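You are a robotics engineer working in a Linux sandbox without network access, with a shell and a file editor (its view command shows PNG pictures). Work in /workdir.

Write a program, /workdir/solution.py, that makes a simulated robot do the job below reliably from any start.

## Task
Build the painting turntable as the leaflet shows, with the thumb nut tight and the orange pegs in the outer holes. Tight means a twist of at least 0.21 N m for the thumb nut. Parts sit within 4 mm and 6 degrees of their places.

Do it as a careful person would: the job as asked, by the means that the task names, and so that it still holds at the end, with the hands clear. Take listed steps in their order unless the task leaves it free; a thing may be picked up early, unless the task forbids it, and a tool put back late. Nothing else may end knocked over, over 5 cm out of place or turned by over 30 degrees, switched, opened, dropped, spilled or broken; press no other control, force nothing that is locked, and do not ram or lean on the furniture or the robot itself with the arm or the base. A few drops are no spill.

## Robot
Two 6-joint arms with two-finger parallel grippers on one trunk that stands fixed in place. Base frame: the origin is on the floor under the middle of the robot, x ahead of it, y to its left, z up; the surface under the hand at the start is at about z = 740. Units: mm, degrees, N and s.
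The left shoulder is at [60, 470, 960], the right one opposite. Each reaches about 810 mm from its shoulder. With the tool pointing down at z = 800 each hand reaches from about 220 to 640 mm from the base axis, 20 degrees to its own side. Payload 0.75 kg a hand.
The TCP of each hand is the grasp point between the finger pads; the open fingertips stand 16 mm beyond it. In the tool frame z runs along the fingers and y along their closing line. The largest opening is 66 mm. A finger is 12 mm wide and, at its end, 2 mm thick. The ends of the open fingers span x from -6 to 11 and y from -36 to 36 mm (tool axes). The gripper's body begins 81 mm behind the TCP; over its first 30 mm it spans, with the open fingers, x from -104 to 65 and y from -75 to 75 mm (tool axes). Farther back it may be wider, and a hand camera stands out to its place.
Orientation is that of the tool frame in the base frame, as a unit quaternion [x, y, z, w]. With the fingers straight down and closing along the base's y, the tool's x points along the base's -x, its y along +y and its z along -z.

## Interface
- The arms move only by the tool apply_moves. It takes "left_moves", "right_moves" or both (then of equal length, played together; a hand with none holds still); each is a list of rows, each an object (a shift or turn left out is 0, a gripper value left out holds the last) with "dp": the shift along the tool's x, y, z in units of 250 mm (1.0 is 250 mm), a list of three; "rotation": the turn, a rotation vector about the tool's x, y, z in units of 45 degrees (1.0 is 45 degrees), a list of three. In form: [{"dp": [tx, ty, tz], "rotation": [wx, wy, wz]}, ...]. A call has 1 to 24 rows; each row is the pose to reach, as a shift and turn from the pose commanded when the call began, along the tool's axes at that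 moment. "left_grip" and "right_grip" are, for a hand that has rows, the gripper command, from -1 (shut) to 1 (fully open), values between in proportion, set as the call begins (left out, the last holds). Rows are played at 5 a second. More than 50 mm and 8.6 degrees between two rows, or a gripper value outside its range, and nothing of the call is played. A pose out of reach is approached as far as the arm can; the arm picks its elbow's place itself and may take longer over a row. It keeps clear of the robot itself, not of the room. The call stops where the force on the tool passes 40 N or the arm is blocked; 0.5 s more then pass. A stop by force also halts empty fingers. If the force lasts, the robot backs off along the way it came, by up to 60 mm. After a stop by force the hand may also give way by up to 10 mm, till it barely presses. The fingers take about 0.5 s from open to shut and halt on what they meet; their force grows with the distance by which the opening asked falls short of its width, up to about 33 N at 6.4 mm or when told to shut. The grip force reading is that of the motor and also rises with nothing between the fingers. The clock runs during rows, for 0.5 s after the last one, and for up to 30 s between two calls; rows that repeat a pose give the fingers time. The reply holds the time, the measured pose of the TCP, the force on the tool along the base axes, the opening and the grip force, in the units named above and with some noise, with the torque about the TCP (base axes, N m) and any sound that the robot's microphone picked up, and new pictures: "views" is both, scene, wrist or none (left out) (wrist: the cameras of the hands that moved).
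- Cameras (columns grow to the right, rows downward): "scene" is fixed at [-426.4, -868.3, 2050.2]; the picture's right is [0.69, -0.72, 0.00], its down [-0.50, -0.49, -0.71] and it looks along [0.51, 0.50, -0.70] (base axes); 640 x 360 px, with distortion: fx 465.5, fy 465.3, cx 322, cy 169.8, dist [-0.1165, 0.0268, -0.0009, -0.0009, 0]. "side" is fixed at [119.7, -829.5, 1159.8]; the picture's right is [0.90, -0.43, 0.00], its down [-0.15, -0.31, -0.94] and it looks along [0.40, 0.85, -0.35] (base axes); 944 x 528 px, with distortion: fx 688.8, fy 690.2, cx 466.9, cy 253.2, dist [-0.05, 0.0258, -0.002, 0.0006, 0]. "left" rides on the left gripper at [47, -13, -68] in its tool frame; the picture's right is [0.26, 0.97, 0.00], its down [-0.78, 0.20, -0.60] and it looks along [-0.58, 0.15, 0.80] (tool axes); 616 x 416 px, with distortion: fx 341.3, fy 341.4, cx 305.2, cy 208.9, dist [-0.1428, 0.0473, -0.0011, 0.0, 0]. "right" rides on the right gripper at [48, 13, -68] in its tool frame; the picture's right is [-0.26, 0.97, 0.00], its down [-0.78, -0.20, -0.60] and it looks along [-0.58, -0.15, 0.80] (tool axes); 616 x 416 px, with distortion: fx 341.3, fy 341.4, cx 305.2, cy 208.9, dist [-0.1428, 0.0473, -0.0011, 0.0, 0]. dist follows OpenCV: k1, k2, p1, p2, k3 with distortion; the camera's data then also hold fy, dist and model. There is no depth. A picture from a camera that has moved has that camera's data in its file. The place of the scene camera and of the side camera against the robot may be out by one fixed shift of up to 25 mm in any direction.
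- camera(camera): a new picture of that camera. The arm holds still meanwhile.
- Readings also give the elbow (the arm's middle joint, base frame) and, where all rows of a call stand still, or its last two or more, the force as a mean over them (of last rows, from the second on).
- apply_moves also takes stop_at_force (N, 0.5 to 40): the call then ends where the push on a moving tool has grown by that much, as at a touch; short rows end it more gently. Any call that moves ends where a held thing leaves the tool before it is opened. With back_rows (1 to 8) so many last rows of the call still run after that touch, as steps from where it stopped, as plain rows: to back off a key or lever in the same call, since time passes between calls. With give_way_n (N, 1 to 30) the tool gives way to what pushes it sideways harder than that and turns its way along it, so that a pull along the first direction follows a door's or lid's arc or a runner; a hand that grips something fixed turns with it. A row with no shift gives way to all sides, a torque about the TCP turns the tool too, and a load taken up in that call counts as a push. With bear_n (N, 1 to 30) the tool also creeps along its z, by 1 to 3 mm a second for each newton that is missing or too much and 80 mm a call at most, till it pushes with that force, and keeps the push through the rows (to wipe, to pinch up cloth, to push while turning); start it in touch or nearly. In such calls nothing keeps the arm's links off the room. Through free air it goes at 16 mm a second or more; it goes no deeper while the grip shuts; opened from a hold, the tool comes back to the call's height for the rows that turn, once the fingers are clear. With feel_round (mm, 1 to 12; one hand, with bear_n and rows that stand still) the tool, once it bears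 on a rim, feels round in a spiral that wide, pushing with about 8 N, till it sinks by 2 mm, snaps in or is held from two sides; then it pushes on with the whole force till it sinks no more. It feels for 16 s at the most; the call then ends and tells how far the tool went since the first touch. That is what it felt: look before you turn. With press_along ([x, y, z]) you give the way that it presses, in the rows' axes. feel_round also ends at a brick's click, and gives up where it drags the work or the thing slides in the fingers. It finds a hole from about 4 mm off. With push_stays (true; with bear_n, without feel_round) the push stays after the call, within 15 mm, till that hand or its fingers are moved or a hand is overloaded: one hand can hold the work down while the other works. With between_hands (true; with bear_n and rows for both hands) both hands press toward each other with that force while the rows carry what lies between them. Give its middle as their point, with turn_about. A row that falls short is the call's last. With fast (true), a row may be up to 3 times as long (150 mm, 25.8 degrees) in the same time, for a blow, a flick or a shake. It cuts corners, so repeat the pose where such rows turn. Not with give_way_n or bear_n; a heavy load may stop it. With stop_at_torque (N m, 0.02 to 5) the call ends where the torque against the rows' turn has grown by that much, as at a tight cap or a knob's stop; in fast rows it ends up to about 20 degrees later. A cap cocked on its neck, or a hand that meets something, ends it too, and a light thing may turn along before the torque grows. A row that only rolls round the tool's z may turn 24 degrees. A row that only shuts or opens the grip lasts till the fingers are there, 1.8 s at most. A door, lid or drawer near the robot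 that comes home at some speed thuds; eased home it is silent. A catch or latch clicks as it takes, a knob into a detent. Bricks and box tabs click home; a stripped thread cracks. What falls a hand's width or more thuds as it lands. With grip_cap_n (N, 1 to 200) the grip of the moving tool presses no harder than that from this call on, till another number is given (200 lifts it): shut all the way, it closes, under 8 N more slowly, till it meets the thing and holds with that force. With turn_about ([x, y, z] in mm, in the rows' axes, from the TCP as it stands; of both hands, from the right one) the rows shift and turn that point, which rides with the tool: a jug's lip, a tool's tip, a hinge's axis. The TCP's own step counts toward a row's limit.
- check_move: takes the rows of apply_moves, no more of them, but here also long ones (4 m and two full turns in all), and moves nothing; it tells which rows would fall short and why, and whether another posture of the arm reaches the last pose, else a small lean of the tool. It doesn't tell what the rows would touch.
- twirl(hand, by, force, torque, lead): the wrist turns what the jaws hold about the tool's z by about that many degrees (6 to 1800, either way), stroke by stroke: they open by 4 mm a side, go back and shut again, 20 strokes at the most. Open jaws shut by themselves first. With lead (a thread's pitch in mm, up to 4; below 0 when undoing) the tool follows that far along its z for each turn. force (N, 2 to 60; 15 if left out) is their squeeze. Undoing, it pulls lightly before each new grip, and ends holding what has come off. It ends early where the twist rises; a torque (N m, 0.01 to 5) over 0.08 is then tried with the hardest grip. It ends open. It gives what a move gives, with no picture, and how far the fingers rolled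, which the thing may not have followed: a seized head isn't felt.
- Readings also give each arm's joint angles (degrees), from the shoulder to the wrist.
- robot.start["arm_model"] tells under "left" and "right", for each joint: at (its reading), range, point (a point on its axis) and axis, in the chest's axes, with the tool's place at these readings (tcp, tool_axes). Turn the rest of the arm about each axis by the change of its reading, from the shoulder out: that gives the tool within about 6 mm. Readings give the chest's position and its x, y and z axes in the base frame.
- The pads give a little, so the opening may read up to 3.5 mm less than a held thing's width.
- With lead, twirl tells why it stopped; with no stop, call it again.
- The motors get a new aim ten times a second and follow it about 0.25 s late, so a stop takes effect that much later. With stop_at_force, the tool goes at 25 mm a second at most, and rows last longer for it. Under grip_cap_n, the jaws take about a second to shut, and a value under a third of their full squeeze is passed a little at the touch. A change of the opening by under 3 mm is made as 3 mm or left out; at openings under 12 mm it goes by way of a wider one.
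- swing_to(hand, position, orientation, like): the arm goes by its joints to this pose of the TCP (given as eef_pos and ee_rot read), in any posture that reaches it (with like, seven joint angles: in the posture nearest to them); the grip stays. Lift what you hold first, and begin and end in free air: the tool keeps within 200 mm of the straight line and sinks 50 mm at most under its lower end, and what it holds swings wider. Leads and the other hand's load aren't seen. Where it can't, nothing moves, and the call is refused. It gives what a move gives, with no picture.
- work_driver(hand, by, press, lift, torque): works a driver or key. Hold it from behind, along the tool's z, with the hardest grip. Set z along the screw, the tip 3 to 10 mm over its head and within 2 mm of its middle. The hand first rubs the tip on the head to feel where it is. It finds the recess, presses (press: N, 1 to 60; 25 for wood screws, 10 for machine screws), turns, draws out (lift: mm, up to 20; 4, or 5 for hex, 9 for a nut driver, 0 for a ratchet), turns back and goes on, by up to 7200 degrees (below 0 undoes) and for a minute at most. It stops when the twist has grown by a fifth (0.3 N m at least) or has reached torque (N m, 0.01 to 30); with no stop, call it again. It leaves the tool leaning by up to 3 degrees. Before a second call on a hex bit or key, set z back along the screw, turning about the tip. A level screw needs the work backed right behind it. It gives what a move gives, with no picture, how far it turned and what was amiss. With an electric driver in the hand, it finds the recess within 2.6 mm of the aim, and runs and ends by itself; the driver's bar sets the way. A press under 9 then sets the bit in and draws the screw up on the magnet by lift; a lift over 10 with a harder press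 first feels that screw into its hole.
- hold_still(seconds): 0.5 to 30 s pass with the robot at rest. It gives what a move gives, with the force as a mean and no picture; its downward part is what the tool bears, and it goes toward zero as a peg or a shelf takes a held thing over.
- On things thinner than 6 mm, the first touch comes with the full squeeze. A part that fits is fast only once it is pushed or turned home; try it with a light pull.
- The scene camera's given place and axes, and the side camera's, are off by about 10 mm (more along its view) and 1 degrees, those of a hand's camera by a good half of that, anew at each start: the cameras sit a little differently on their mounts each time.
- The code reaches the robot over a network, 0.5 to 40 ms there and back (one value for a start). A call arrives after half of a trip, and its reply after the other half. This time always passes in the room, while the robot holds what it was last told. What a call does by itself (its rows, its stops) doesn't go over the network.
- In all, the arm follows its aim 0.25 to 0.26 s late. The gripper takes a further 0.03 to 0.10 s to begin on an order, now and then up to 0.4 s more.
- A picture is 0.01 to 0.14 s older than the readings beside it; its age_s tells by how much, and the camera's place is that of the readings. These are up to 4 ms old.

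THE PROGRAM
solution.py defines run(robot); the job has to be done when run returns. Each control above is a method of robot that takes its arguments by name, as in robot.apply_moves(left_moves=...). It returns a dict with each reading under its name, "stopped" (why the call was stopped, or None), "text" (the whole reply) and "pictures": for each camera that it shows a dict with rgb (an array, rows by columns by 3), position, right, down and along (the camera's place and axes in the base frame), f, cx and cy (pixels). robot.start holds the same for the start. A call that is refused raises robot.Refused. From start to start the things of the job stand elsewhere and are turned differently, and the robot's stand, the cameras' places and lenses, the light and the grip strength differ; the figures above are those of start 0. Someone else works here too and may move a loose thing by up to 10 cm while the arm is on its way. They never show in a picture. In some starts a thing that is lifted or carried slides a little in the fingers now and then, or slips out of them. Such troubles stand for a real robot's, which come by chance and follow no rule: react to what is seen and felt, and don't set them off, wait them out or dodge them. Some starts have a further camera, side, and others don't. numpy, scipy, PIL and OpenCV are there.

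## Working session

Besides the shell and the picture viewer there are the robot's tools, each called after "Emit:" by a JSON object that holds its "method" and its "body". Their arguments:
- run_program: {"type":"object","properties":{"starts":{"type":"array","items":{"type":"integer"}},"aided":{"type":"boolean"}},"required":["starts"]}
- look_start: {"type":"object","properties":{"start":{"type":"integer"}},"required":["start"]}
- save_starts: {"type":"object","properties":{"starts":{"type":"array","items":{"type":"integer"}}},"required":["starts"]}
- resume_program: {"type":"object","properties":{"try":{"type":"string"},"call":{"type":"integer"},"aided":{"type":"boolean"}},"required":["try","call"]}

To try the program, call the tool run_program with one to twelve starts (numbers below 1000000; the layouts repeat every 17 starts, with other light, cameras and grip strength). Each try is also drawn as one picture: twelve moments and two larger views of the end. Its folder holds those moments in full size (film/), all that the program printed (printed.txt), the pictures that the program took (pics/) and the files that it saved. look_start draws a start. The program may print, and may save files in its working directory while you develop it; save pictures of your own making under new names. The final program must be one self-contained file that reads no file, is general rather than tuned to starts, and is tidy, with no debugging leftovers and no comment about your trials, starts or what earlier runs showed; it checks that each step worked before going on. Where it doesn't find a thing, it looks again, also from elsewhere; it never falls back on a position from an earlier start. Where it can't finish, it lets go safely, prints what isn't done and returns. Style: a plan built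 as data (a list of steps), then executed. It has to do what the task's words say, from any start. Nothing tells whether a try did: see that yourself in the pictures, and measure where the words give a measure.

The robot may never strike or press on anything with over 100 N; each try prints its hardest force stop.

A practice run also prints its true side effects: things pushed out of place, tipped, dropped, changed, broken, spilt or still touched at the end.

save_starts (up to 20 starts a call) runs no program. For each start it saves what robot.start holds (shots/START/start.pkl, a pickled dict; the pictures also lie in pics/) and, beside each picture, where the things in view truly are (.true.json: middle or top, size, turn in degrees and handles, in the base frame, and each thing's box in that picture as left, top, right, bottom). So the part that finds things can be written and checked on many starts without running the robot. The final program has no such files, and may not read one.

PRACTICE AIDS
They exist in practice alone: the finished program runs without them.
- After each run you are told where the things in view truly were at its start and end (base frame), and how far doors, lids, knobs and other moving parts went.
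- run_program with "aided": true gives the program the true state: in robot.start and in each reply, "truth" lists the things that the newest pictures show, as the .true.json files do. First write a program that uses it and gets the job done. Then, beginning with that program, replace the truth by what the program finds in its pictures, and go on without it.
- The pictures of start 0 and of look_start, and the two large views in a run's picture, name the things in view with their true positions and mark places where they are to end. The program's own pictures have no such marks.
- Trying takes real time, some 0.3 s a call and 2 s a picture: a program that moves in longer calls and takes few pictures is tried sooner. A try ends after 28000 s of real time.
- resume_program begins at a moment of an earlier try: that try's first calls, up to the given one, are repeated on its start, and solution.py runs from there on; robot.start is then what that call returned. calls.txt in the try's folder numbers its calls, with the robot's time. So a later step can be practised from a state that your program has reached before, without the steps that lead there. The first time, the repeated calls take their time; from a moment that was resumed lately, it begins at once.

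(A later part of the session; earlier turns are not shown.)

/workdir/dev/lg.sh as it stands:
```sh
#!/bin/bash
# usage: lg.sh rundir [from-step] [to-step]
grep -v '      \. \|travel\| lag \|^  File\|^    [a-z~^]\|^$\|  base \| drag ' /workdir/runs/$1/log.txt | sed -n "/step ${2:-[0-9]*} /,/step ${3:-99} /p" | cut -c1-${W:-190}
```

Emit:
{"method": "resume_program", "body": {"try": "062_start89", "call": 1074}}

```text
start 89: the program ran to its end; ended at 2108 s after 55 calls; force stops 0; side effects: none; picture: runs/065_start89/film.png
truly, at the start (base frame, mm): ball bearing middle [288.0, -122.0, 744.0], turned 82.0 degrees; turntable hub middle [613.0, -492.0, 764.0], turned -126.0 degrees; cross arm middle [485.0, -211.0, 746.0], turned 2.0 degrees; cross arm middle [571.0, -277.0, 746.0], turned -10.0 degrees; canvas peg middle [431.0, -376.0, 756.0], turned -69.0 degrees; grooved post middle [473.0, 398.0, 788.0], turned -79.0 degrees; splash panel middle [490.0, 286.0, 788.0], turned 0.0 degrees; canvas peg middle [571.0, -336.0, 749.0], turned -170.0 degrees; grooved post middle [447.0, 337.0, 788.0], turned -90.0 degrees; splash panel middle [490.0, 250.0, 788.0], turned 0.0 degrees; canvas peg middle [700.0, -221.0, 756.0], turned -45.0 degrees; grooved post middle [701.0, 337.0, 788.0], turned -69.0 degrees; splash panel middle [491.0, 214.0, 788.0], turned 0.0 degrees; canvas peg middle [755.0, -328.0, 756.0], turned 135.0 degrees; grooved post middle [545.0, 433.0, 788.0], turned -126.0 degrees; splash panel middle [491.0, 178.0, 788.0], turned 0.0 degrees
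truly, at the end (base frame, mm): ball bearing middle [330.0, 36.0, 772.0], turned -168.0 degrees; turntable hub middle [329.0, 35.0, 801.0], turned -2.0 degrees; cross arm middle [329.0, 35.0, 809.0], turned 89.0 degrees; cross arm middle [329.0, 35.0, 809.0], turned -2.0 degrees; canvas peg middle [330.0, 107.0, 820.0], turned 153.0 degrees; grooved post middle [225.0, -60.0, 800.0], turned -93.0 degrees; splash panel middle [326.0, -65.0, 808.0], turned 178.0 degrees; canvas peg middle [328.0, -37.0, 820.0], turned 153.0 degrees; grooved post middle [425.0, -69.0, 800.0], turned 87.0 degrees; splash panel middle [430.0, 30.0, 808.0], turned 87.0 degrees; canvas peg middle [257.0, 38.0, 820.0], turned -106.0 degrees; grooved post middle [234.0, 140.0, 800.0], turned -92.0 degrees; splash panel middle [490.0, 214.0, 788.0], turned 0.0 degrees; canvas peg middle [401.0, 32.0, 820.0], turned 132.0 degrees; grooved post middle [434.0, 131.0, 800.0], turned 178.0 degrees; splash panel middle [491.0, 178.0, 788.0], turned 0.0 degrees
done wall 85 cpu 18 calls 1129
```

```bash
cd /workdir && W=170 dev/lg.sh 065_start89 24 | grep -v "host\|find\| post \|cross\|work" | head -60
```

```text
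1074 === step 24 fit panel 2 wall 0 cpu 2
1083   grasp panel (493.5 246.1 748.0 y-0.2 l0.0) tool (499.4 246.1 821.8 y179.8 l168.0) cost 9.49 opening 25
1086   see panel [(493.7 245.9 747.7 y-0.4 l0.0) m0.96 s0.67 t0.69] moved [ 0.2 -0.2 -0.3]
1089   see panel [(493.8 246.0 747.8 y-0.3 l0.0) m0.93 s0.67 t0.69] moved [0.  0.1 0.1]
1092   shut 1.90 23.90 error [-0.24 -0.63 -0.31 -0.06 -0.12  0.23]
1096   load panel [(493.9 247.4 784.5 y0.0 l0.4) m1.00 s0.16 t0.71] change [-0.2  -0.07  0.4   0.04 -0.41  0.03] or 1.00 [-1.1  0.   1.1  0.1 -1.3  0.2] width 1.90
1100   watch (317.9 -41.8 930.1 y-128.9 l132.6) 8.92 22
1102   load panel [(429.9 28.2 871.4 y87.7 l0.3) m0.42 s0.74 t0.35] change [ 1.23 -0.18  0.7  -0.03  0.26 -0.22] or 0.89 [ 0.2 -0.   5.1 -0.1  0.3 -0.1] width 1.90
1109   above [[0.2, -0.6, 87.3], [0.4, -0.6, 86.9]]
1112   load panel [(429.9 28.5 837.8 y87.2 l0.2) m0.89 s0.76 t0.83] change [-0.14  0.05  0.19  0.03 -0.17 -0.03] or 0.89 [-0.1  0.   0.2  0.  -0.2 -0. ] width 1.90
1112   entered to 70.78 of 80.00 (0.5 0.6 70.4 y0.1 l0.2) [ 0.14 -0.24  1.4 ]
1123   load panel [(433.6 27.7 767.2 y87.4 l0.5) m0.76 s0.50 t0.89] change [-0.81 -0.05 -0.54 -0.06 -0.71 -0.14] or 0.74 [ 1.4 -0.1 -0.5  0.1 -1.2 -0.2] width 2.20
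1123   lowered to 0.12 aim -8.06 (-0.1 -3.1 -0.1 y0.3 l0.5) [ 0.57  0.63 12.27]
1129 fitted panel [(431.7 28.6 766.2 y86.9 l0.3) m0.97 s0.49 t0.75] off [ 0.3 -1.  -1.1 -0.3  0.  -0.3]
```

```bash
cd /workdir && echo '{"tries":4}' > dev/cfg.json && cp -r src tmp/src_v10 && cat solution.py && cat build.py && wc -l src/*.py && ls runs | tail -20
```

```text
import sys; sys.path.insert(0,'/workdir/dev')
from runner import run
import glob,sys,re
src=''.join(open(f).read() for f in sorted(glob.glob('/workdir/src/[a-z]_*.py')))
open('/workdir/dev/sol.py','w').write(src+'\n\n'+open('/workdir/dev/hooks.py').read())
clean=''.join(l for l in src.splitlines(True) if not l.rstrip().endswith('# dbg'))
open('/workdir/dev/final.py','w').write(clean)
if 'final' in sys.argv: open('/workdir/solution.py','w').write(clean)
   112 src/a_geometry.py
   207 src/b_arm.py
   306 src/c_shapes.py
   258 src/d_picture.py
   131 src/e_calibration.py
   255 src/f_finding.py
   342 src/g_handling.py
   266 src/h_building.py
   444 src/i_fitting.py
    48 src/j_plan.py
  2369 total
060_start67
060_start71
060_start74
060_start75
061_start61
062_start71
062_start75
062_start88
062_start89
062_start90
062_start91
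062_start92
062_start94
062_start95
062_start96
062_start98
062_start99
063_start88
064_start88
065_start89
```

```bash
cd /workdir && python3 build.py && cat dev/cfg.json && cat dev/runner.py | head -80
```

```text
{"tries":4}
import os
os.environ.setdefault('OMP_NUM_THREADS','1'); os.environ.setdefault('OPENBLAS_NUM_THREADS','1')
import sys,pickle,time,json,traceback,io
import sol
from sol import *
cv2.setNumThreads(1)
class Proxy:
    def __init__(s,robot): s.r=robot; s.start=robot.start; s.Refused=robot.Refused
    def __getattr__(s,name):
        f=getattr(s.r,name)
        def g(**k):
            sol.CALLS[0]+=1; r=f(**k)
            t=r.get('text','')
            for l in t.splitlines():
                if any(w in l.lower() for w in ('sound','heard','stopped','reach','slid','left the')): note('!!',l[:200])
            return r
        return g
SHARED={'shape:'+s.name:s for s in list(KINDS)+[BASE,LEAFLET,RACK,STAND,hand_shape(22)]}
class P(pickle.Pickler):
    def persistent_id(s,o):
        if isinstance(o,Proxy): return 'robot'
        if isinstance(o,Shape) and o.name!='hand': return 'shape:'+o.name
def load(f,robot):
    class U(pickle.Unpickler):
        def persistent_load(s,i): return robot if i=='robot' else SHARED[i]
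    return U(open(f,'rb')).load()
def save(b,f):
    for a in b.arms.values(): a.reply={k:v for k,v in a.reply.items() if k!='pictures'}
    P(open(f,'wb')).dump(b)
def run(robot):
    cfg=json.load(open('/workdir/dev/cfg.json')); robot=Proxy(robot); sol.LOG[0]=open('log.txt','w'); t0=time.time()
    first=0
    if cfg.get('state'):
        b=load(cfg['state'],robot); first,sol.CALLS[0]=map(int,os.path.basename(cfg['state'])[:-4].split('_')[1:])
        first=cfg.get('first',first)
        for a in b.arms.values(): a.__dict__.setdefault('station',None); a.__dict__.setdefault('free_height',740)
        if not hasattr(b,'slots'):
            import glob
            b.slots=[p.pose for p in load(glob.glob(os.path.dirname(cfg['state'])+'/state_2_*')[0],robot).bench.loose(PANEL)]
        for t in cfg.get('do',[]): exec(t,dict(vars(sol),b=b))
    else: b=Builder(robot)
    if cfg.get('script'):
        exec(open(cfg['script']).read(),dict(vars(sol),b=b,robot=robot,save=save)); return
    sol.TRIES=cfg.get('tries',sol.TRIES)
    for i in range(first,min(len(PLAN),cfg.get('last',99))):
        note('=== step',i,PLAN[i][0],'wall %.0f cpu %.0f'%(time.time()-t0,time.process_time()))
        try:
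            if not b.carry_out(PLAN[i]): print('failed in step',i); b.stand_clear(); return
        except Exception: note(traceback.format_exc()); print('crashed in step',i,traceback.format_exc()[-400:]); return
        save(b,'state_%d_%d.pkl'%(i+1,sol.CALLS[0]))
    if not cfg.get('last'): b.stand_clear()
    print('done wall %.0f cpu %.0f calls %d'%(time.time()-t0,time.process_time(),sol.CALLS[0]))
```

Emit:
{"method": "run_program", "body": {"starts": [109,126,105,106,108,111,116,115,118,112,117,107]}}

```text
start 109: the program ran to its end; ended at 2445 s after 1248 calls; force stops 0; side effects: none; picture: runs/066_start109/film.png
truly, at the start (base frame, mm): 
truly, at the end (base frame, mm): ball bearing middle [330.0, 37.0, 772.0], turned 11.0 degrees; turntable hub middle [330.0, 37.0, 801.0], turned -94.0 degrees; cross arm middle [330.0, 36.0, 809.0], turned -93.0 degrees; cross arm middle [330.0, 36.0, 809.0], turned -4.0 degrees; canvas peg middle [333.0, 108.0, 820.0], turned 74.0 degrees; grooved post middle [436.0, 130.0, 800.0], turned 177.0 degrees; splash panel middle [325.0, -64.0, 808.0], turned 176.0 degrees; canvas peg middle [327.0, -36.0, 820.0], turned -50.0 degrees; grooved post middle [424.0, -70.0, 800.0], turned -4.0 degrees; splash panel middle [431.0, 29.0, 808.0], turned -93.0 degrees; canvas peg middle [402.0, 31.0, 820.0], turned 40.0 degrees; grooved post middle [224.0, -57.0, 800.0], turned 86.0 degrees; splash panel middle [231.0, 42.0, 808.0], turned -94.0 degrees; canvas peg middle [258.0, 41.0, 820.0], turned -34.0 degrees; grooved post middle [237.0, 143.0, 800.0], turned -94.0 degrees; splash panel middle [337.0, 136.0, 808.0], turned -3.0 degrees
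done wall 3558 cpu 494 calls 1248

start 126: the program ran to its end; ended at 2638 s after 1344 calls; force stops 0; side effects: none; picture: runs/066_start126/film.png
truly, at the start (base frame, mm): 
truly, at the end (base frame, mm): ball bearing middle [324.0, 39.0, 772.0], turned 23.0 degrees; turntable hub middle [324.0, 39.0, 801.0], turned 177.0 degrees; cross arm middle [324.0, 38.0, 809.0], turned -91.0 degrees; cross arm middle [324.0, 38.0, 809.0], turned -2.0 degrees; canvas peg middle [324.0, 110.0, 820.0], turned 79.0 degrees; grooved post middle [428.0, 135.0, 800.0], turned 178.0 degrees; splash panel middle [322.0, -62.0, 808.0], turned 178.0 degrees; canvas peg middle [323.0, -34.0, 820.0], turned -48.0 degrees; grooved post middle [421.0, -65.0, 800.0], turned -2.0 degrees; splash panel middle [425.0, 34.0, 808.0], turned -92.0 degrees; canvas peg middle [395.0, 35.0, 820.0], turned 43.0 degrees; grooved post middle [221.0, -58.0, 800.0], turned 88.0 degrees; splash panel middle [225.0, 41.0, 808.0], turned -92.0 degrees; canvas peg middle [252.0, 41.0, 820.0], turned -27.0 degrees; grooved post middle [228.0, 142.0, 800.0], turned 178.0 degrees; splash panel middle [329.0, 138.0, 808.0], turned -2.0 degrees
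Trouble in the step "fit the hub": the right arm was stopped
Trouble in the step "fit peg 3": the peg was not where it had been
done wall 3701 cpu 497 calls 1344

start 105: the program ran to its end; ended at 2396 s after 1244 calls; force stops 0; side effects: none; picture: runs/066_start105/film.png
truly, at the start (base frame, mm): ball bearing middle [384.0, -469.0, 744.0], turned 37.0 degrees; turntable hub middle [537.0, -248.0, 764.0], turned -6.0 degrees; cross arm middle [554.0, -316.0, 746.0], turned -2.0 degrees; cross arm middle [611.0, -368.0, 746.0], turned -2.0 degrees; canvas peg middle [425.0, -310.0, 756.0], turned 44.0 degrees; grooved post middle [368.0, 333.0, 788.0], turned -104.0 degrees; splash panel middle [507.0, 270.0, 788.0], turned 15.0 degrees; canvas peg middle [548.0, -425.0, 763.0], turned -90.0 degrees; grooved post middle [584.0, 369.0, 788.0], turned -82.0 degrees; splash panel middle [517.0, 236.0, 788.0], turned 15.0 degrees; canvas peg middle [593.0, -425.0, 763.0], turned -90.0 degrees; grooved post middle [721.0, 258.0, 788.0], turned -94.0 degrees; splash panel middle [526.0, 201.0, 788.0], turned 15.0 degrees; canvas peg middle [558.0, -186.0, 756.0], turned 151.0 degrees; grooved post middle [785.0, 309.0, 788.0], turned -77.0 degrees; splash panel middle [535.0, 166.0, 788.0], turned 15.0 degrees
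truly, at the end (base frame, mm): ball bearing middle [333.0, 11.0, 772.0], turned 2.0 degrees; turntable hub middle [332.0, 11.0, 801.0], turned -2.0 degrees; cross arm middle [332.0, 10.0, 809.0], turned 90.0 degrees; cross arm middle [332.0, 10.0, 809.0], turned -2.0 degrees; canvas peg middle [333.0, 82.0, 820.0], turned -113.0 degrees; grooved post middle [431.0, -92.0, 800.0], turned -91.0 degrees; splash panel middle [332.0, -91.0, 808.0], turned -1.0 degrees; canvas peg middle [331.0, -62.0, 820.0], turned -65.0 degrees; grooved post middle [231.0, -88.0, 800.0], turned 179.0 degrees; splash panel middle [433.0, 8.0, 808.0], turned -91.0 degrees; canvas peg middle [260.0, 13.0, 820.0], turned -37.0 degrees; grooved post middle [435.0, 108.0, 800.0], turned 179.0 degrees; splash panel middle [234.0, 11.0, 808.0], turned -91.0 degrees; canvas peg middle [404.0, 8.0, 820.0], turned 163.0 degrees; grooved post middle [235.0, 112.0, 800.0], turned -91.0 degrees; splash panel middle [336.0, 110.0, 808.0], turned -1.0 degrees
done wall 3373 cpu 440 calls 1244

start 106: the program ran to its end; ended at 2517 s after 1285 calls; force stops 0; side effects: none; picture: runs/066_start106/film.png
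truly, at the start (base frame, mm): ball bearing middle [288.0, -122.0, 744.0], turned 82.0 degrees; turntable hub middle [613.0, -492.0, 764.0], turned -126.0 degrees; cross arm middle [485.0, -211.0, 746.0], turned 2.0 degrees; cross arm middle [571.0, -277.0, 746.0], turned -10.0 degrees; canvas peg middle [431.0, -376.0, 756.0], turned -69.0 degrees; grooved post middle [473.0, 398.0, 788.0], turned -79.0 degrees; splash panel middle [490.0, 286.0, 788.0], turned 0.0 degrees; canvas peg middle [571.0, -336.0, 749.0], turned -170.0 degrees; grooved post middle [447.0, 337.0, 788.0], turned -90.0 degrees; splash panel middle [490.0, 250.0, 788.0], turned 0.0 degrees; canvas peg middle [700.0, -221.0, 756.0], turned -45.0 degrees; grooved post middle [701.0, 337.0, 788.0], turned -69.0 degrees; splash panel middle [491.0, 214.0, 788.0], turned 0.0 degrees; canvas peg middle [755.0, -328.0, 756.0], turned 135.0 degrees; grooved post middle [545.0, 433.0, 788.0], turned -126.0 degrees; splash panel middle [491.0, 178.0, 788.0], turned 0.0 degrees
truly, at the end (base frame, mm): ball bearing middle [331.0, 34.0, 772.0], turned -29.0 degrees; turntable hub middle [331.0, 34.0, 801.0], turned -5.0 degrees; cross arm middle [331.0, 33.0, 809.0], turned -93.0 degrees; cross arm middle [331.0, 33.0, 809.0], turned -5.0 degrees; canvas peg middle [334.0, 105.0, 820.0], turned -160.0 degrees; grooved post middle [225.0, -60.0, 800.0], turned 86.0 degrees; splash panel middle [326.0, -67.0, 808.0], turned 177.0 degrees; canvas peg middle [327.0, -39.0, 820.0], turned -180.0 degrees; grooved post middle [424.0, -73.0, 800.0], turned 86.0 degrees; splash panel middle [432.0, 26.0, 808.0], turned 86.0 degrees; canvas peg middle [259.0, 39.0, 820.0], turned -52.0 degrees; grooved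 post middle [238.0, 140.0, 800.0], turned -94.0 degrees; splash panel middle [232.0, 39.0, 808.0], turned -94.0 degrees; canvas peg middle [402.0, 27.0, 820.0], turned -119.0 degrees; grooved post middle [438.0, 127.0, 800.0], turned 176.0 degrees; splash panel middle [339.0, 133.0, 808.0], turned -4.0 degrees
Trouble in the step "fit the lower cross arm": the cross arm was not where it had been
Trouble in the step "fit post 4": the post was not where it had been
done wall 3734 cpu 499 calls 1285

start 108: the program ran to its end; ended at 2356 s after 1234 calls; force stops 0; side effects: none; picture: runs/066_start108/film.png
truly, at the start (base frame, mm): 
truly, at the end (base frame, mm): ball bearing middle [331.0, 47.0, 772.0], turned 162.0 degrees; turntable hub middle [331.0, 47.0, 801.0], turned 0.0 degrees; cross arm middle [331.0, 47.0, 809.0], turned -89.0 degrees; cross arm middle [331.0, 47.0, 809.0], turned 0.0 degrees; canvas peg middle [333.0, -25.0, 820.0], turned 6.0 degrees; grooved post middle [431.0, 148.0, 800.0], turned -89.0 degrees; splash panel middle [332.0, -54.0, 808.0], turned 0.0 degrees; canvas peg middle [329.0, 118.0, 820.0], turned -124.0 degrees; grooved post middle [432.0, -53.0, 800.0], turned -90.0 degrees; splash panel middle [432.0, 46.0, 808.0], turned -90.0 degrees; canvas peg middle [403.0, 46.0, 820.0], turned -84.0 degrees; grooved post middle [232.0, -54.0, 800.0], turned 0.0 degrees; splash panel middle [232.0, 45.0, 808.0], turned -89.0 degrees; canvas peg middle [259.0, 47.0, 820.0], turned -125.0 degrees; grooved post middle [231.0, 146.0, 800.0], turned -90.0 degrees; splash panel middle [331.0, 146.0, 808.0], turned -180.0 degrees
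done wall 3406 cpu 457 calls 1234

start 111: the program ran to its end; ended at 2430 s after 1264 calls; force stops 0; side effects: none; picture: runs/066_start111/film.png
truly, at the start (base frame, mm): ball bearing middle [311.0, -164.0, 744.0], turned 114.0 degrees; turntable hub middle [333.0, -82.0, 764.0], turned -73.0 degrees; cross arm middle [614.0, -211.0, 746.0], turned 34.0 degrees; cross arm middle [543.0, -306.0, 746.0], turned 4.0 degrees; canvas peg middle [381.0, -346.0, 756.0], turned -3.0 degrees; grooved post middle [422.0, 382.0, 788.0], turned -67.0 degrees; splash panel middle [468.0, 285.0, 788.0], turned 2.0 degrees; canvas peg middle [529.0, -364.0, 749.0], turned 6.0 degrees; grooved post middle [617.0, 316.0, 788.0], turned -111.0 degrees; splash panel middle [469.0, 249.0, 788.0], turned 2.0 degrees; canvas peg middle [637.0, -383.0, 749.0], turned 165.0 degrees; grooved post middle [700.0, 269.0, 788.0], turned -57.0 degrees; splash panel middle [471.0, 213.0, 788.0], turned 2.0 degrees; canvas peg middle [736.0, -231.0, 756.0], turned -67.0 degrees; grooved post middle [672.0, 425.0, 788.0], turned -93.0 degrees; splash panel middle [472.0, 177.0, 788.0], turned 2.0 degrees
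truly, at the end (base frame, mm): ball bearing middle [335.0, 29.0, 772.0], turned -17.0 degrees; turntable hub middle [335.0, 28.0, 801.0], turned 178.0 degrees; cross arm middle [335.0, 27.0, 809.0], turned 90.0 degrees; cross arm middle [335.0, 27.0, 809.0], turned -2.0 degrees; canvas peg middle [335.0, 99.0, 820.0], turned 173.0 degrees; grooved post middle [432.0, -75.0, 800.0], turned -92.0 degrees; splash panel middle [333.0, -72.0, 808.0], turned 178.0 degrees; canvas peg middle [335.0, -45.0, 820.0], turned -23.0 degrees; grooved post middle [232.0, -69.0, 800.0], turned -92.0 degrees; splash panel middle [436.0, 24.0, 808.0], turned 88.0 degrees; canvas peg middle [263.0, 30.0, 820.0], turned -113.0 degrees; grooved post middle [238.0, 131.0, 800.0], turned -1.0 degrees; splash panel middle [236.0, 30.0, 808.0], turned -92.0 degrees; canvas peg middle [407.0, 25.0, 820.0], turned -3.0 degrees; grooved post middle [438.0, 125.0, 800.0], turned 178.0 degrees; splash panel middle [339.0, 128.0, 808.0], turned -2.0 degrees
done wall 3463 cpu 463 calls 1264

start 116: the program ran to its end; ended at 2514 s after 1305 calls; force stops 0; side effects: none; picture: runs/066_start116/film.png
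truly, at the start (base frame, mm): 
truly, at the end (base frame, mm): ball bearing middle [327.0, 56.0, 772.0], turned 37.0 degrees; turntable hub middle [327.0, 56.0, 801.0], turned -103.0 degrees; cross arm middle [327.0, 56.0, 809.0], turned 79.0 degrees; cross arm middle [327.0, 56.0, 809.0], turned -13.0 degrees; canvas peg middle [341.0, 126.0, 820.0], turned -16.0 degrees; grooved post middle [402.0, -64.0, 800.0], turned -13.0 degrees; splash panel middle [305.0, -42.0, 808.0], turned -13.0 degrees; canvas peg middle [313.0, -15.0, 820.0], turned -63.0 degrees; grooved post middle [207.0, -20.0, 800.0], turned -13.0 degrees; splash panel middle [424.0, 34.0, 808.0], turned 77.0 degrees; canvas peg middle [256.0, 71.0, 820.0], turned -42.0 degrees; grooved post middle [447.0, 131.0, 800.0], turned -103.0 degrees; splash panel middle [230.0, 77.0, 808.0], turned -103.0 degrees; canvas peg middle [397.0, 40.0, 820.0], turned -89.0 degrees; grooved post middle [252.0, 175.0, 800.0], turned -13.0 degrees; splash panel middle [350.0, 153.0, 808.0], turned -13.0 degrees
done wall 3573 cpu 467 calls 1305

start 115: the program ran to its end; ended at 826 s after 365 calls; force stops 0; side effects: none; picture: runs/066_start115/film.png
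truly, at the start (base frame, mm): ball bearing middle [632.0, -272.0, 744.0], turned -168.0 degrees; turntable hub middle [331.0, -176.0, 764.0], turned -155.0 degrees; cross arm middle [501.0, -176.0, 746.0], turned 166.0 degrees; cross arm middle [571.0, -327.0, 746.0], turned 6.0 degrees; canvas peg middle [422.0, -450.0, 756.0], turned 109.0 degrees; grooved post middle [516.0, 436.0, 788.0], turned -107.0 degrees; splash panel middle [468.0, 295.0, 788.0], turned -9.0 degrees; canvas peg middle [539.0, -415.0, 763.0], turned -81.0 degrees; grooved post middle [598.0, 271.0, 788.0], turned -82.0 degrees; splash panel middle [463.0, 260.0, 788.0], turned -9.0 degrees; canvas peg middle [627.0, -155.0, 756.0], turned -114.0 degrees; grooved post middle [553.0, 362.0, 788.0], turned -80.0 degrees; splash panel middle [457.0, 224.0, 788.0], turned -9.0 degrees; canvas peg middle [643.0, -349.0, 749.0], turned 11.0 degrees; grooved post middle [793.0, 334.0, 788.0], turned -52.0 degrees; splash panel middle [452.0, 189.0, 788.0], turned -9.0 degrees
truly, at the end (base frame, mm): ball bearing middle [332.0, 47.0, 772.0], turned -104.0 degrees; turntable hub middle [332.0, 47.0, 801.0], turned -79.0 degrees; cross arm middle [332.0, 47.0, 809.0], turned -79.0 degrees; cross arm middle [332.0, 47.0, 809.0], turned 11.0 degrees; canvas peg middle [422.0, -450.0, 756.0], turned 109.0 degrees; grooved post middle [516.0, 436.0, 788.0], turned -107.0 degrees; splash panel middle [468.0, 295.0, 788.0], turned -9.0 degrees; canvas peg middle [539.0, -415.0, 763.0], turned -81.0 degrees; grooved post middle [598.0, 271.0, 788.0], turned -82.0 degrees; splash panel middle [463.0, 260.0, 788.0], turned -9.0 degrees; canvas peg middle [627.0, -155.0, 756.0], turned -114.0 degrees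; grooved post middle [553.0, 362.0, 788.0], turned -80.0 degrees; splash panel middle [457.0, 224.0, 788.0], turned -9.0 degrees; canvas peg middle [643.0, -349.0, 749.0], turned 11.0 degrees; grooved post middle [793.0, 334.0, 788.0], turned -52.0 degrees; splash panel middle [452.0, 189.0, 788.0], turned -9.0 degrees
Trouble in the step "start the thumb nut": the thumb nut was not where it had been
Trouble in the step "start the thumb nut": there is no way to take the thumb nut
Trouble in the step "start the thumb nut": there is no way to take the thumb nut
Trouble in the step "start the thumb nut": there is no way to take the thumb nut
failed in step 10

start 118: the program ran to its end; ended at 2684 s after 1407 calls; force stops 0; side effects: none; picture: runs/066_start118/film.png
truly, at the start (base frame, mm): 
truly, at the end (base frame, mm): ball bearing middle [334.0, 47.0, 772.0], turned 125.0 degrees; turntable hub middle [334.0, 47.0, 801.0], turned -4.0 degrees; cross arm middle [334.0, 47.0, 809.0], turned 87.0 degrees; cross arm middle [334.0, 47.0, 809.0], turned -4.0 degrees; canvas peg middle [331.0, -25.0, 820.0], turned -175.0 degrees; grooved post middle [428.0, -59.0, 800.0], turned -3.0 degrees; splash panel middle [329.0, -54.0, 808.0], turned -3.0 degrees; canvas peg middle [337.0, 119.0, 820.0], turned 28.0 degrees; grooved post middle [440.0, 141.0, 800.0], turned 177.0 degrees; splash panel middle [435.0, 40.0, 808.0], turned -93.0 degrees; canvas peg middle [262.0, 52.0, 820.0], turned -19.0 degrees; grooved post middle [229.0, -47.0, 800.0], turned -3.0 degrees; splash panel middle [235.0, 51.0, 808.0], turned -93.0 degrees; canvas peg middle [406.0, 42.0, 820.0], turned 131.0 degrees; grooved post middle [240.0, 153.0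, 800.0], turned 177.0 degrees; splash panel middle [341.0, 146.0, 808.0], turned -4.0 degrees
Trouble in the step "fit the hub": the right arm was stopped
Trouble in the step "fit the upper cross arm": the right arm was stopped
Trouble in the step "fit the upper cross arm": the cross arm was not where it had been
done wall 3707 cpu 553 calls 1407

start 112: the program ran to its end; ended at 2254 s after 1142 calls; force stops 0; side effects: none; picture: runs/066_start112/film.png
truly, at the start (base frame, mm): 
truly, at the end (base frame, mm): ball bearing middle [332.0, 44.0, 772.0], turned 5.0 degrees; turntable hub middle [332.0, 44.0, 801.0], turned 174.0 degrees; cross arm middle [332.0, 44.0, 809.0], turned 83.0 degrees; cross arm middle [332.0, 44.0, 809.0], turned -8.0 degrees; canvas peg middle [340.0, 115.0, 820.0], turned -150.0 degrees; grooved post middle [415.0, -71.0, 800.0], turned 81.0 degrees; splash panel middle [317.0, -56.0, 808.0], turned -9.0 degrees; canvas peg middle [324.0, -28.0, 820.0], turned -62.0 degrees; grooved post middle [217.0, -40.0, 800.0], turned -99.0 degrees; splash panel middle [431.0, 27.0, 808.0], turned -99.0 degrees; canvas peg middle [260.0, 54.0, 820.0], turned -53.0 degrees; grooved post middle [446.0, 127.0, 800.0], turned -99.0 degrees; splash panel middle [233.0, 58.0, 808.0], turned -99.0 degrees; canvas peg middle [403.0, 34.0, 820.0], turned -157.0 degrees; grooved post middle [248.0, 158.0, 800.0], turned -8.0 degrees; splash panel middle [348.0, 142.0, 808.0], turned 171.0 degrees
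Trouble in the step "fit the hub": the right arm was stopped
done wall 3315 cpu 499 calls 1142

start 117: the program ran to its end; ended at 2424 s after 1252 calls; force stops 0; side effects: none; picture: runs/066_start117/film.png
truly, at the start (base frame, mm): 
truly, at the end (base frame, mm): ball bearing middle [334.0, 48.0, 772.0], turned -11.0 degrees; turntable hub middle [334.0, 48.0, 801.0], turned -97.0 degrees; cross arm middle [334.0, 48.0, 809.0], turned 85.0 degrees; cross arm middle [334.0, 48.0, 809.0], turned -7.0 degrees; canvas peg middle [340.0, 119.0, 820.0], turned -71.0 degrees; grooved post middle [423.0, -63.0, 800.0], turned 84.0 degrees; splash panel middle [324.0, -52.0, 808.0], turned 174.0 degrees; canvas peg middle [328.0, -24.0, 820.0], turned -62.0 degrees; grooved post middle [224.0, -42.0, 800.0], turned -96.0 degrees; splash panel middle [434.0, 36.0, 808.0], turned -96.0 degrees; canvas peg middle [262.0, 56.0, 820.0], turned -45.0 degrees; grooved post middle [444.0, 136.0, 800.0], turned 174.0 degrees; splash panel middle [235.0, 57.0, 808.0], turned -96.0 degrees; canvas peg middle [405.0, 40.0, 820.0], turned 14.0 degrees; grooved post middle [245.0, 158.0, 800.0], turned -95.0 degrees; splash panel middle [345.0, 147.0, 808.0], turned -6.0 degrees
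done wall 3461 cpu 465 calls 1252

start 107: the program ran to its end; ended at 2514 s after 1303 calls; force stops 0; side effects: none; picture: runs/066_start107/film.png
truly, at the start (base frame, mm): ball bearing middle [398.0, 79.0, 744.0], turned 139.0 degrees; turntable hub middle [290.0, -99.0, 764.0], turned -37.0 degrees; cross arm middle [452.0, -211.0, 746.0], turned -19.0 degrees; cross arm middle [681.0, -298.0, 746.0], turned -15.0 degrees; canvas peg middle [411.0, -319.0, 756.0], turned 104.0 degrees; grooved post middle [458.0, 406.0, 788.0], turned -81.0 degrees; splash panel middle [472.0, 308.0, 788.0], turned 11.0 degrees; canvas peg middle [418.0, -372.0, 756.0], turned -11.0 degrees; grooved post middle [624.0, 318.0, 788.0], turned -72.0 degrees; splash panel middle [478.0, 273.0, 788.0], turned 11.0 degrees; canvas peg middle [549.0, -140.0, 756.0], turned -7.0 degrees; grooved post middle [659.0, 256.0, 788.0], turned -86.0 degrees; splash panel middle [485.0, 237.0, 788.0], turned 11.0 degrees; canvas peg middle [637.0, -160.0, 756.0], turned -155.0 degrees; grooved post middle [654.0, 419.0, 788.0], turned -106.0 degrees; splash panel middle [492.0, 202.0, 788.0], turned 11.0 degrees
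truly, at the end (base frame, mm): ball bearing middle [325.0, 51.0, 772.0], turned -165.0 degrees; turntable hub middle [325.0, 50.0, 801.0], turned 87.0 degrees; cross arm middle [325.0, 50.0, 809.0], turned 88.0 degrees; cross arm middle [325.0, 50.0, 809.0], turned -3.0 degrees; canvas peg middle [323.0, -22.0, 820.0], turned 140.0 degrees; grooved post middle [421.0, -54.0, 800.0], turned -93.0 degrees; splash panel middle [322.0, -50.0, 808.0], turned 178.0 degrees; canvas peg middle [327.0, 122.0, 820.0], turned -60.0 degrees; grooved post middle [221.0, -45.0, 800.0], turned 87.0 degrees; splash panel middle [425.0, 47.0, 808.0], turned -92.0 degrees; canvas peg middle [253.0, 54.0, 820.0], turned 21.0 degrees; grooved post middle [230.0, 155.0, 800.0], turned 88.0 degrees; splash panel middle [226.0, 54.0, 808.0], turned -93.0 degrees; canvas peg middle [397.0, 47.0, 820.0], turned -126.0 degrees; grooved post middle [430.0, 146.0, 800.0], turned -3.0 degrees; splash panel middle [331.0, 150.0, 808.0], turned -2.0 degrees
done wall 3610 cpu 496 calls 1303
```

```bash
cd /workdir && cat dev/lg.sh && grep -n "=== step" runs/066_start115/log.txt | tail -5; W=200 dev/lg.sh 066_start115 | tail -70
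```

```text
#!/bin/bash
# usage: lg.sh rundir [from-step] [to-step]
grep -v '      \. \|travel\| lag \|^  File\|^    [a-z~^]\|^$\|  base \| drag ' /workdir/runs/$1/log.txt | sed -n "/step ${2:-[0-9]*} /,/step ${3:-99} /p" | cut -c1-${W:-190}
316: 204 === step 6 fit the hub wall 751 cpu 115
363: 242 === step 7 fit the lower cross arm wall 922 cpu 141
407: 280 === step 8 fit the upper cross arm wall 997 cpu 149
451: 316 === step 9 hold the cross wall 1074 cpu 158
465: 327 === step 10 start the thumb nut wall 1094 cpu 161
 213   see hub [(334.3 -176.3 738.7 y115.0 l0.0) m0.76 s0.99 t0.59] moved [0.1 0.  0.3]
 216   shut 56.90 27.10 error [-0.47 -0.97  0.72  0.39 -0.34  0.07]
 220   load hub [(333.8 -177.2 777.1 y115.1 l0.5) m0.56 s0.85 t0.05] change [-0.    0.11 -1.4   0.17 -0.05  0.04] or 0.67 [ 0.2  0.  -2.1  0.3  1.3  0. ] width 56.90
 220   wide [(333.2 -177.0 777.7 y115.2 l0.9) m0.68 s0.85 t0.08] [ 0.2  0.  -2.1  0.3  1.2 -0. ] 
 222   host right base [(332.5 47.6 768.2 y-7.2 l0.0) m0.94 s0.12 t1.00] change [-0.04 -0.17  0.25  0.03  0.   -0.16]
 222   load hub [(335.9 48.5 815.9 y-165.9 l0.5) m0.70 s0.85 t0.06] change [ 0.01 -0.11  0.23  0.06 -0.   -0.11] or 0.70 [ 0.  -0.1  0.2  0.1 -0.  -0.1] width 56.90
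 222   wide [(335.8 48.7 816.4 y-166.0 l0.5) m0.66 s0.85 t0.03] [-0.1  0.1 -0.2 -0.2 -0.6  0.1] 
 228   above [[-0.1, 0.1, 26.8]]
 230   load hub [(332.5 48.0 789.1 y-166.1 l0.4) m0.73 s0.85 t0.07] change [ 0.02 -0.03 -0.05 -0.06 -0.19 -0.06] or 0.73 [ 0.  -0.  -0.  -0.1 -0.2 -0.1] width 56.90
 230   entered to 11.90 of 20.00 (-0.2 -0.4 11.9 y0.1 l0.4) [0.62 0.1  0.01]
 236   load hub [(333.0 48.8 776.4 y-165.9 l0.4) m0.62 s0.85 t0.16] change [ 0.2   0.13  0.07 -0.17  0.6  -0.05] or 0.69 [ 0.   0.  -0.1 -0.2  1.2  0.1] width 56.90
 236   wide [(359.8 74.7 778.5 y-168.9 l27.6) m0.29 s1.00 t1.00] [-41.9   0.2   9.3  -0.1  28.1   0.1] 
 236   lowered to -0.82 aim -7.55 (-0.8 -1.1 -0.8 y0.2 l0.4) [-2.22 -4.98  9.98]
 242   cross [(333.2 49.0 775.7 y103.5 l0.2) m0.79 s0.98 t1.00] spin -0.47
 242 fitted hub [(333.0 48.9 775.8 y103.6 l0.6) m0.80 s0.98 t0.28] off [ 1.  -0.8 -1.1  0.6  0.1  0. ]
 242 === step 7 fit the lower cross arm wall 922 cpu 141
 245   work [(332.4 47.6 767.7 y-7.1 l0.0) m0.88 s0.76 t1.00] was (332.5 47.8 767.9 y-7.0 l0.0)
 245   cross [(332.5 48.8 776.1 y103.4 l0.0) m0.78 s1.00 t1.00] spin -0.04
 245   grasp cross arm (502.7 -175.4 740.0 y165.9 l0.0) tool (472.8 -167.9 758.3 y165.9 l180.0) cost 10.57 opening 44
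 248   see cross arm [(502.1 -174.7 740.3 y165.9 l0.0) m0.95 s0.89 t0.71] moved [-0.6  0.7  0.3]
 253   see cross arm [(501.9 -174.7 740.3 y165.9 l0.0) m0.94 s0.90 t0.60] moved [-0.2  0.   0. ]
 256   shut 21.20 26.60 error [-0.89  0.25 -0.26  0.02 -0.06 -0.19]
 260   load cross arm [(500.7 -175.4 777.5 y165.5 l0.6) m0.90 s0.80 t0.37] change [-0.37  0.14 -0.47  0.26 -0.6  -0.28] or 0.91 [-1.9  0.1 -0.5  0.2 -0.4 -0.3] width 21.20
 263   host right base [(332.2 47.9 767.9 y-7.1 l0.0) m1.00 s0.19 t1.00] change [-0.16  0.26  0.02  0.    0.   -0.05]
 263   load cross arm [(340.5 48.5 846.8 y-76.7 l0.9) m0.90 s0.80 t0.48] change [-0.1  -0.05  0.16  0.15 -0.06  0.01] or 0.91 [-1.2 -0.   0.1  0.1  0.1  0. ] width 21.20
 266   above [[-0.2, -0.1, 28.0]]
 268   load cross arm [(331.6 47.1 815.1 y-76.8 l0.2) m0.90 s0.81 t0.62] change [ 0.04 -0.   -0.01  0.02 -0.    0.01] or 0.90 [-1.1 -0.  -0.  -0.   0.2  0. ] width 21.20
 268   entered to 12.19 of 22.00 (0.6 -0.8 12.2 y-0.2 l0.2) [-2.04 -4.33  0.61]
 274   load cross arm [(332.7 48.3 802.9 y-76.6 l1.2) m0.90 s0.81 t0.63] change [-0.11  0.02 -0.12  0.02 -0.95  0.  ] or 0.90 [-0.2  0.  -0.1  0.  -1.  -0. ] width 21.20
 274   lowered to -0.02 aim -7.40 (-0.4 0.6 -0.0 y-0.0 l1.2) [-0.81 -3.23 12.24]
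 280   cross [(332.0 48.8 776.9 y103.1 l0.3) m0.86 s0.91 t1.00] spin -0.35
 280 fitted cross arm [(332.1 48.4 803.1 y103.1 l0.8) m0.91 s0.90 t0.94] off [ 0.9  0.1  0.2  0.8 -0.1 -0. ]
 280 === step 8 fit the upper cross arm wall 997 cpu 149
 284   work [(332.7 47.6 767.9 y-7.0 l0.0) m0.87 s0.76 t1.00] was (332.4 47.6 767.9 y-7.1 l0.0)
 284   cross [(332.7 49.0 776.6 y103.2 l0.0) m0.84 s1.00 t1.00] spin 0.04
 284   grasp cross arm (573.6 -325.9 752.0 y5.8 l180.0) tool (542.9 -329.0 758.3 y-174.2 l180.0) cost 10.89 opening 44
 287   see cross arm [(573.7 -326.0 752.4 y5.7 l180.0) m0.95 s0.90 t0.68] moved [ 0.1 -0.1  0.4]
 291   see cross arm [(573.6 -325.6 752.5 y5.7 l180.0) m0.92 s0.91 t0.64] moved [-0.1  0.4  0. ]
 294   shut 20.90 26.80 error [-0.12  0.01  0.87  0.11  0.12  0.16]
 298   load cross arm [(572.6 -324.5 789.1 y5.6 l179.9) m0.91 s0.80 t0.40] change [-0.18  0.15 -0.11  0.11 -0.31  0.26] or 0.91 [-0.2  0.1 -0.1  0.1 -0.3  0.3] width 20.90
 300   host right base [(332.8 48.3 767.9 y-7.0 l0.0) m0.96 s0.20 t1.00] change [ 0.03  0.6  -0.04  0.02 -0.04  0.  ]
 300   cross [(332.7 49.3 776.8 y103.4 l0.3) m0.80 s0.49 t1.00] spin 0.18
 300   host right hub [(332.7 49.3 776.8 y103.3 l0.2) m0.79 s0.48 t1.00] change [-0.01  1.54 -0.13  0.22 -0.02 -0.03]
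 300   load cross arm [(342.6 47.7 856.5 y12.9 l178.9) m0.91 s0.79 t0.18] change [-0.49 -0.    0.05  0.01  0.12  0.01] or 0.91 [-0.5 -0.   0.   0.   0.1  0. ] width 20.90
 303   above [[0.1, -0.1, 22.6]]
 305   load cross arm [(332.8 48.9 822.2 y13.3 l179.8) m0.89 s0.80 t0.18] change [ 0.01 -0.01  0.02 -0.    0.01 -0.01] or 0.89 [ 0. -0.  0. -0.  0. -0.] width 20.90
 305   entered to 7.41 of 16.00 (0.0 0.3 -7.4 y0.0 l0.1) [0.34 1.01 1.87]
 310   load cross arm [(332.1 49.2 815.1 y12.1 l178.3) m0.92 s0.80 t0.18] change [ 0.34  0.03 -0.24 -0.15 -1.44  0.43] or 0.93 [ 0.1  0.  -0.2 -0.2 -1.4  0.4] width 20.90
 310   lowered to 0.26 aim -7.59 (-0.6 -0.2 -0.3 y1.2 l1.6) [-0.68 -0.3  14.7 ]
 316   cross [(332.9 49.0 776.6 y102.2 l0.2) m0.86 s0.74 t1.00] spin -1.18
 316 fitted cross arm [(332.3 48.8 815.0 y-167.8 l179.7) m0.92 s0.84 t0.28] off [ 0.2  1.2 -0.1  0.2 -0.3 -0. ]
 316 === step 9 hold the cross wall 1074 cpu 158
 319   work [(332.5 48.0 767.9 y-7.0 l0.0) m0.89 s0.75 t1.00] was (332.7 47.6 767.9 y-7.0 l0.0)
 319   cross [(332.5 48.9 776.8 y102.1 l0.1) m0.86 s0.94 t1.00] spin -0.09
 327   holds 21.20 [ -38.32   27.    136.31 -129.08   47.01  -13.7 ]
 327 === step 10 start the thumb nut wall 1094 cpu 161
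 327   grasp thumb nut (685.2 -142.2 740.0 y44.1 l0.0) tool (675.6 -144.6 761.1 y-165.9 l136.0) cost 12.04 opening 53
 330   see thumb nut [(692.4 -148.8 739.2 y64.8 l0.0) m0.47 s0.76 t0.15] moved [ 7.2 -6.6 -0.8]
 330 TROUBLE start the thumb nut the thumb nut was not where it had been Traceback (most recent call last):
sol.Trouble: the thumb nut was not where it had been
 348   find thumb nut [(705.9 -92.9 740.0 y28.6 l0.0) m0.86 s1.00 t0.86]
 348 TROUBLE start the thumb nut there is no way to take the thumb nut Traceback (most recent call last):
           ~~~~~~~~~^^^^^^^^^^^^
sol.Trouble: there is no way to take the thumb nut
 351 TROUBLE start the thumb nut there is no way to take the thumb nut Traceback (most recent call last):
           ~~~~~~~~~^^^^^^^^^^^^
sol.Trouble: there is no way to take the thumb nut
 354 TROUBLE start the thumb nut there is no way to take the thumb nut Traceback (most recent call last):
           ~~~~~~~~~^^^^^^^^^^^^
sol.Trouble: there is no way to take the thumb nut
```

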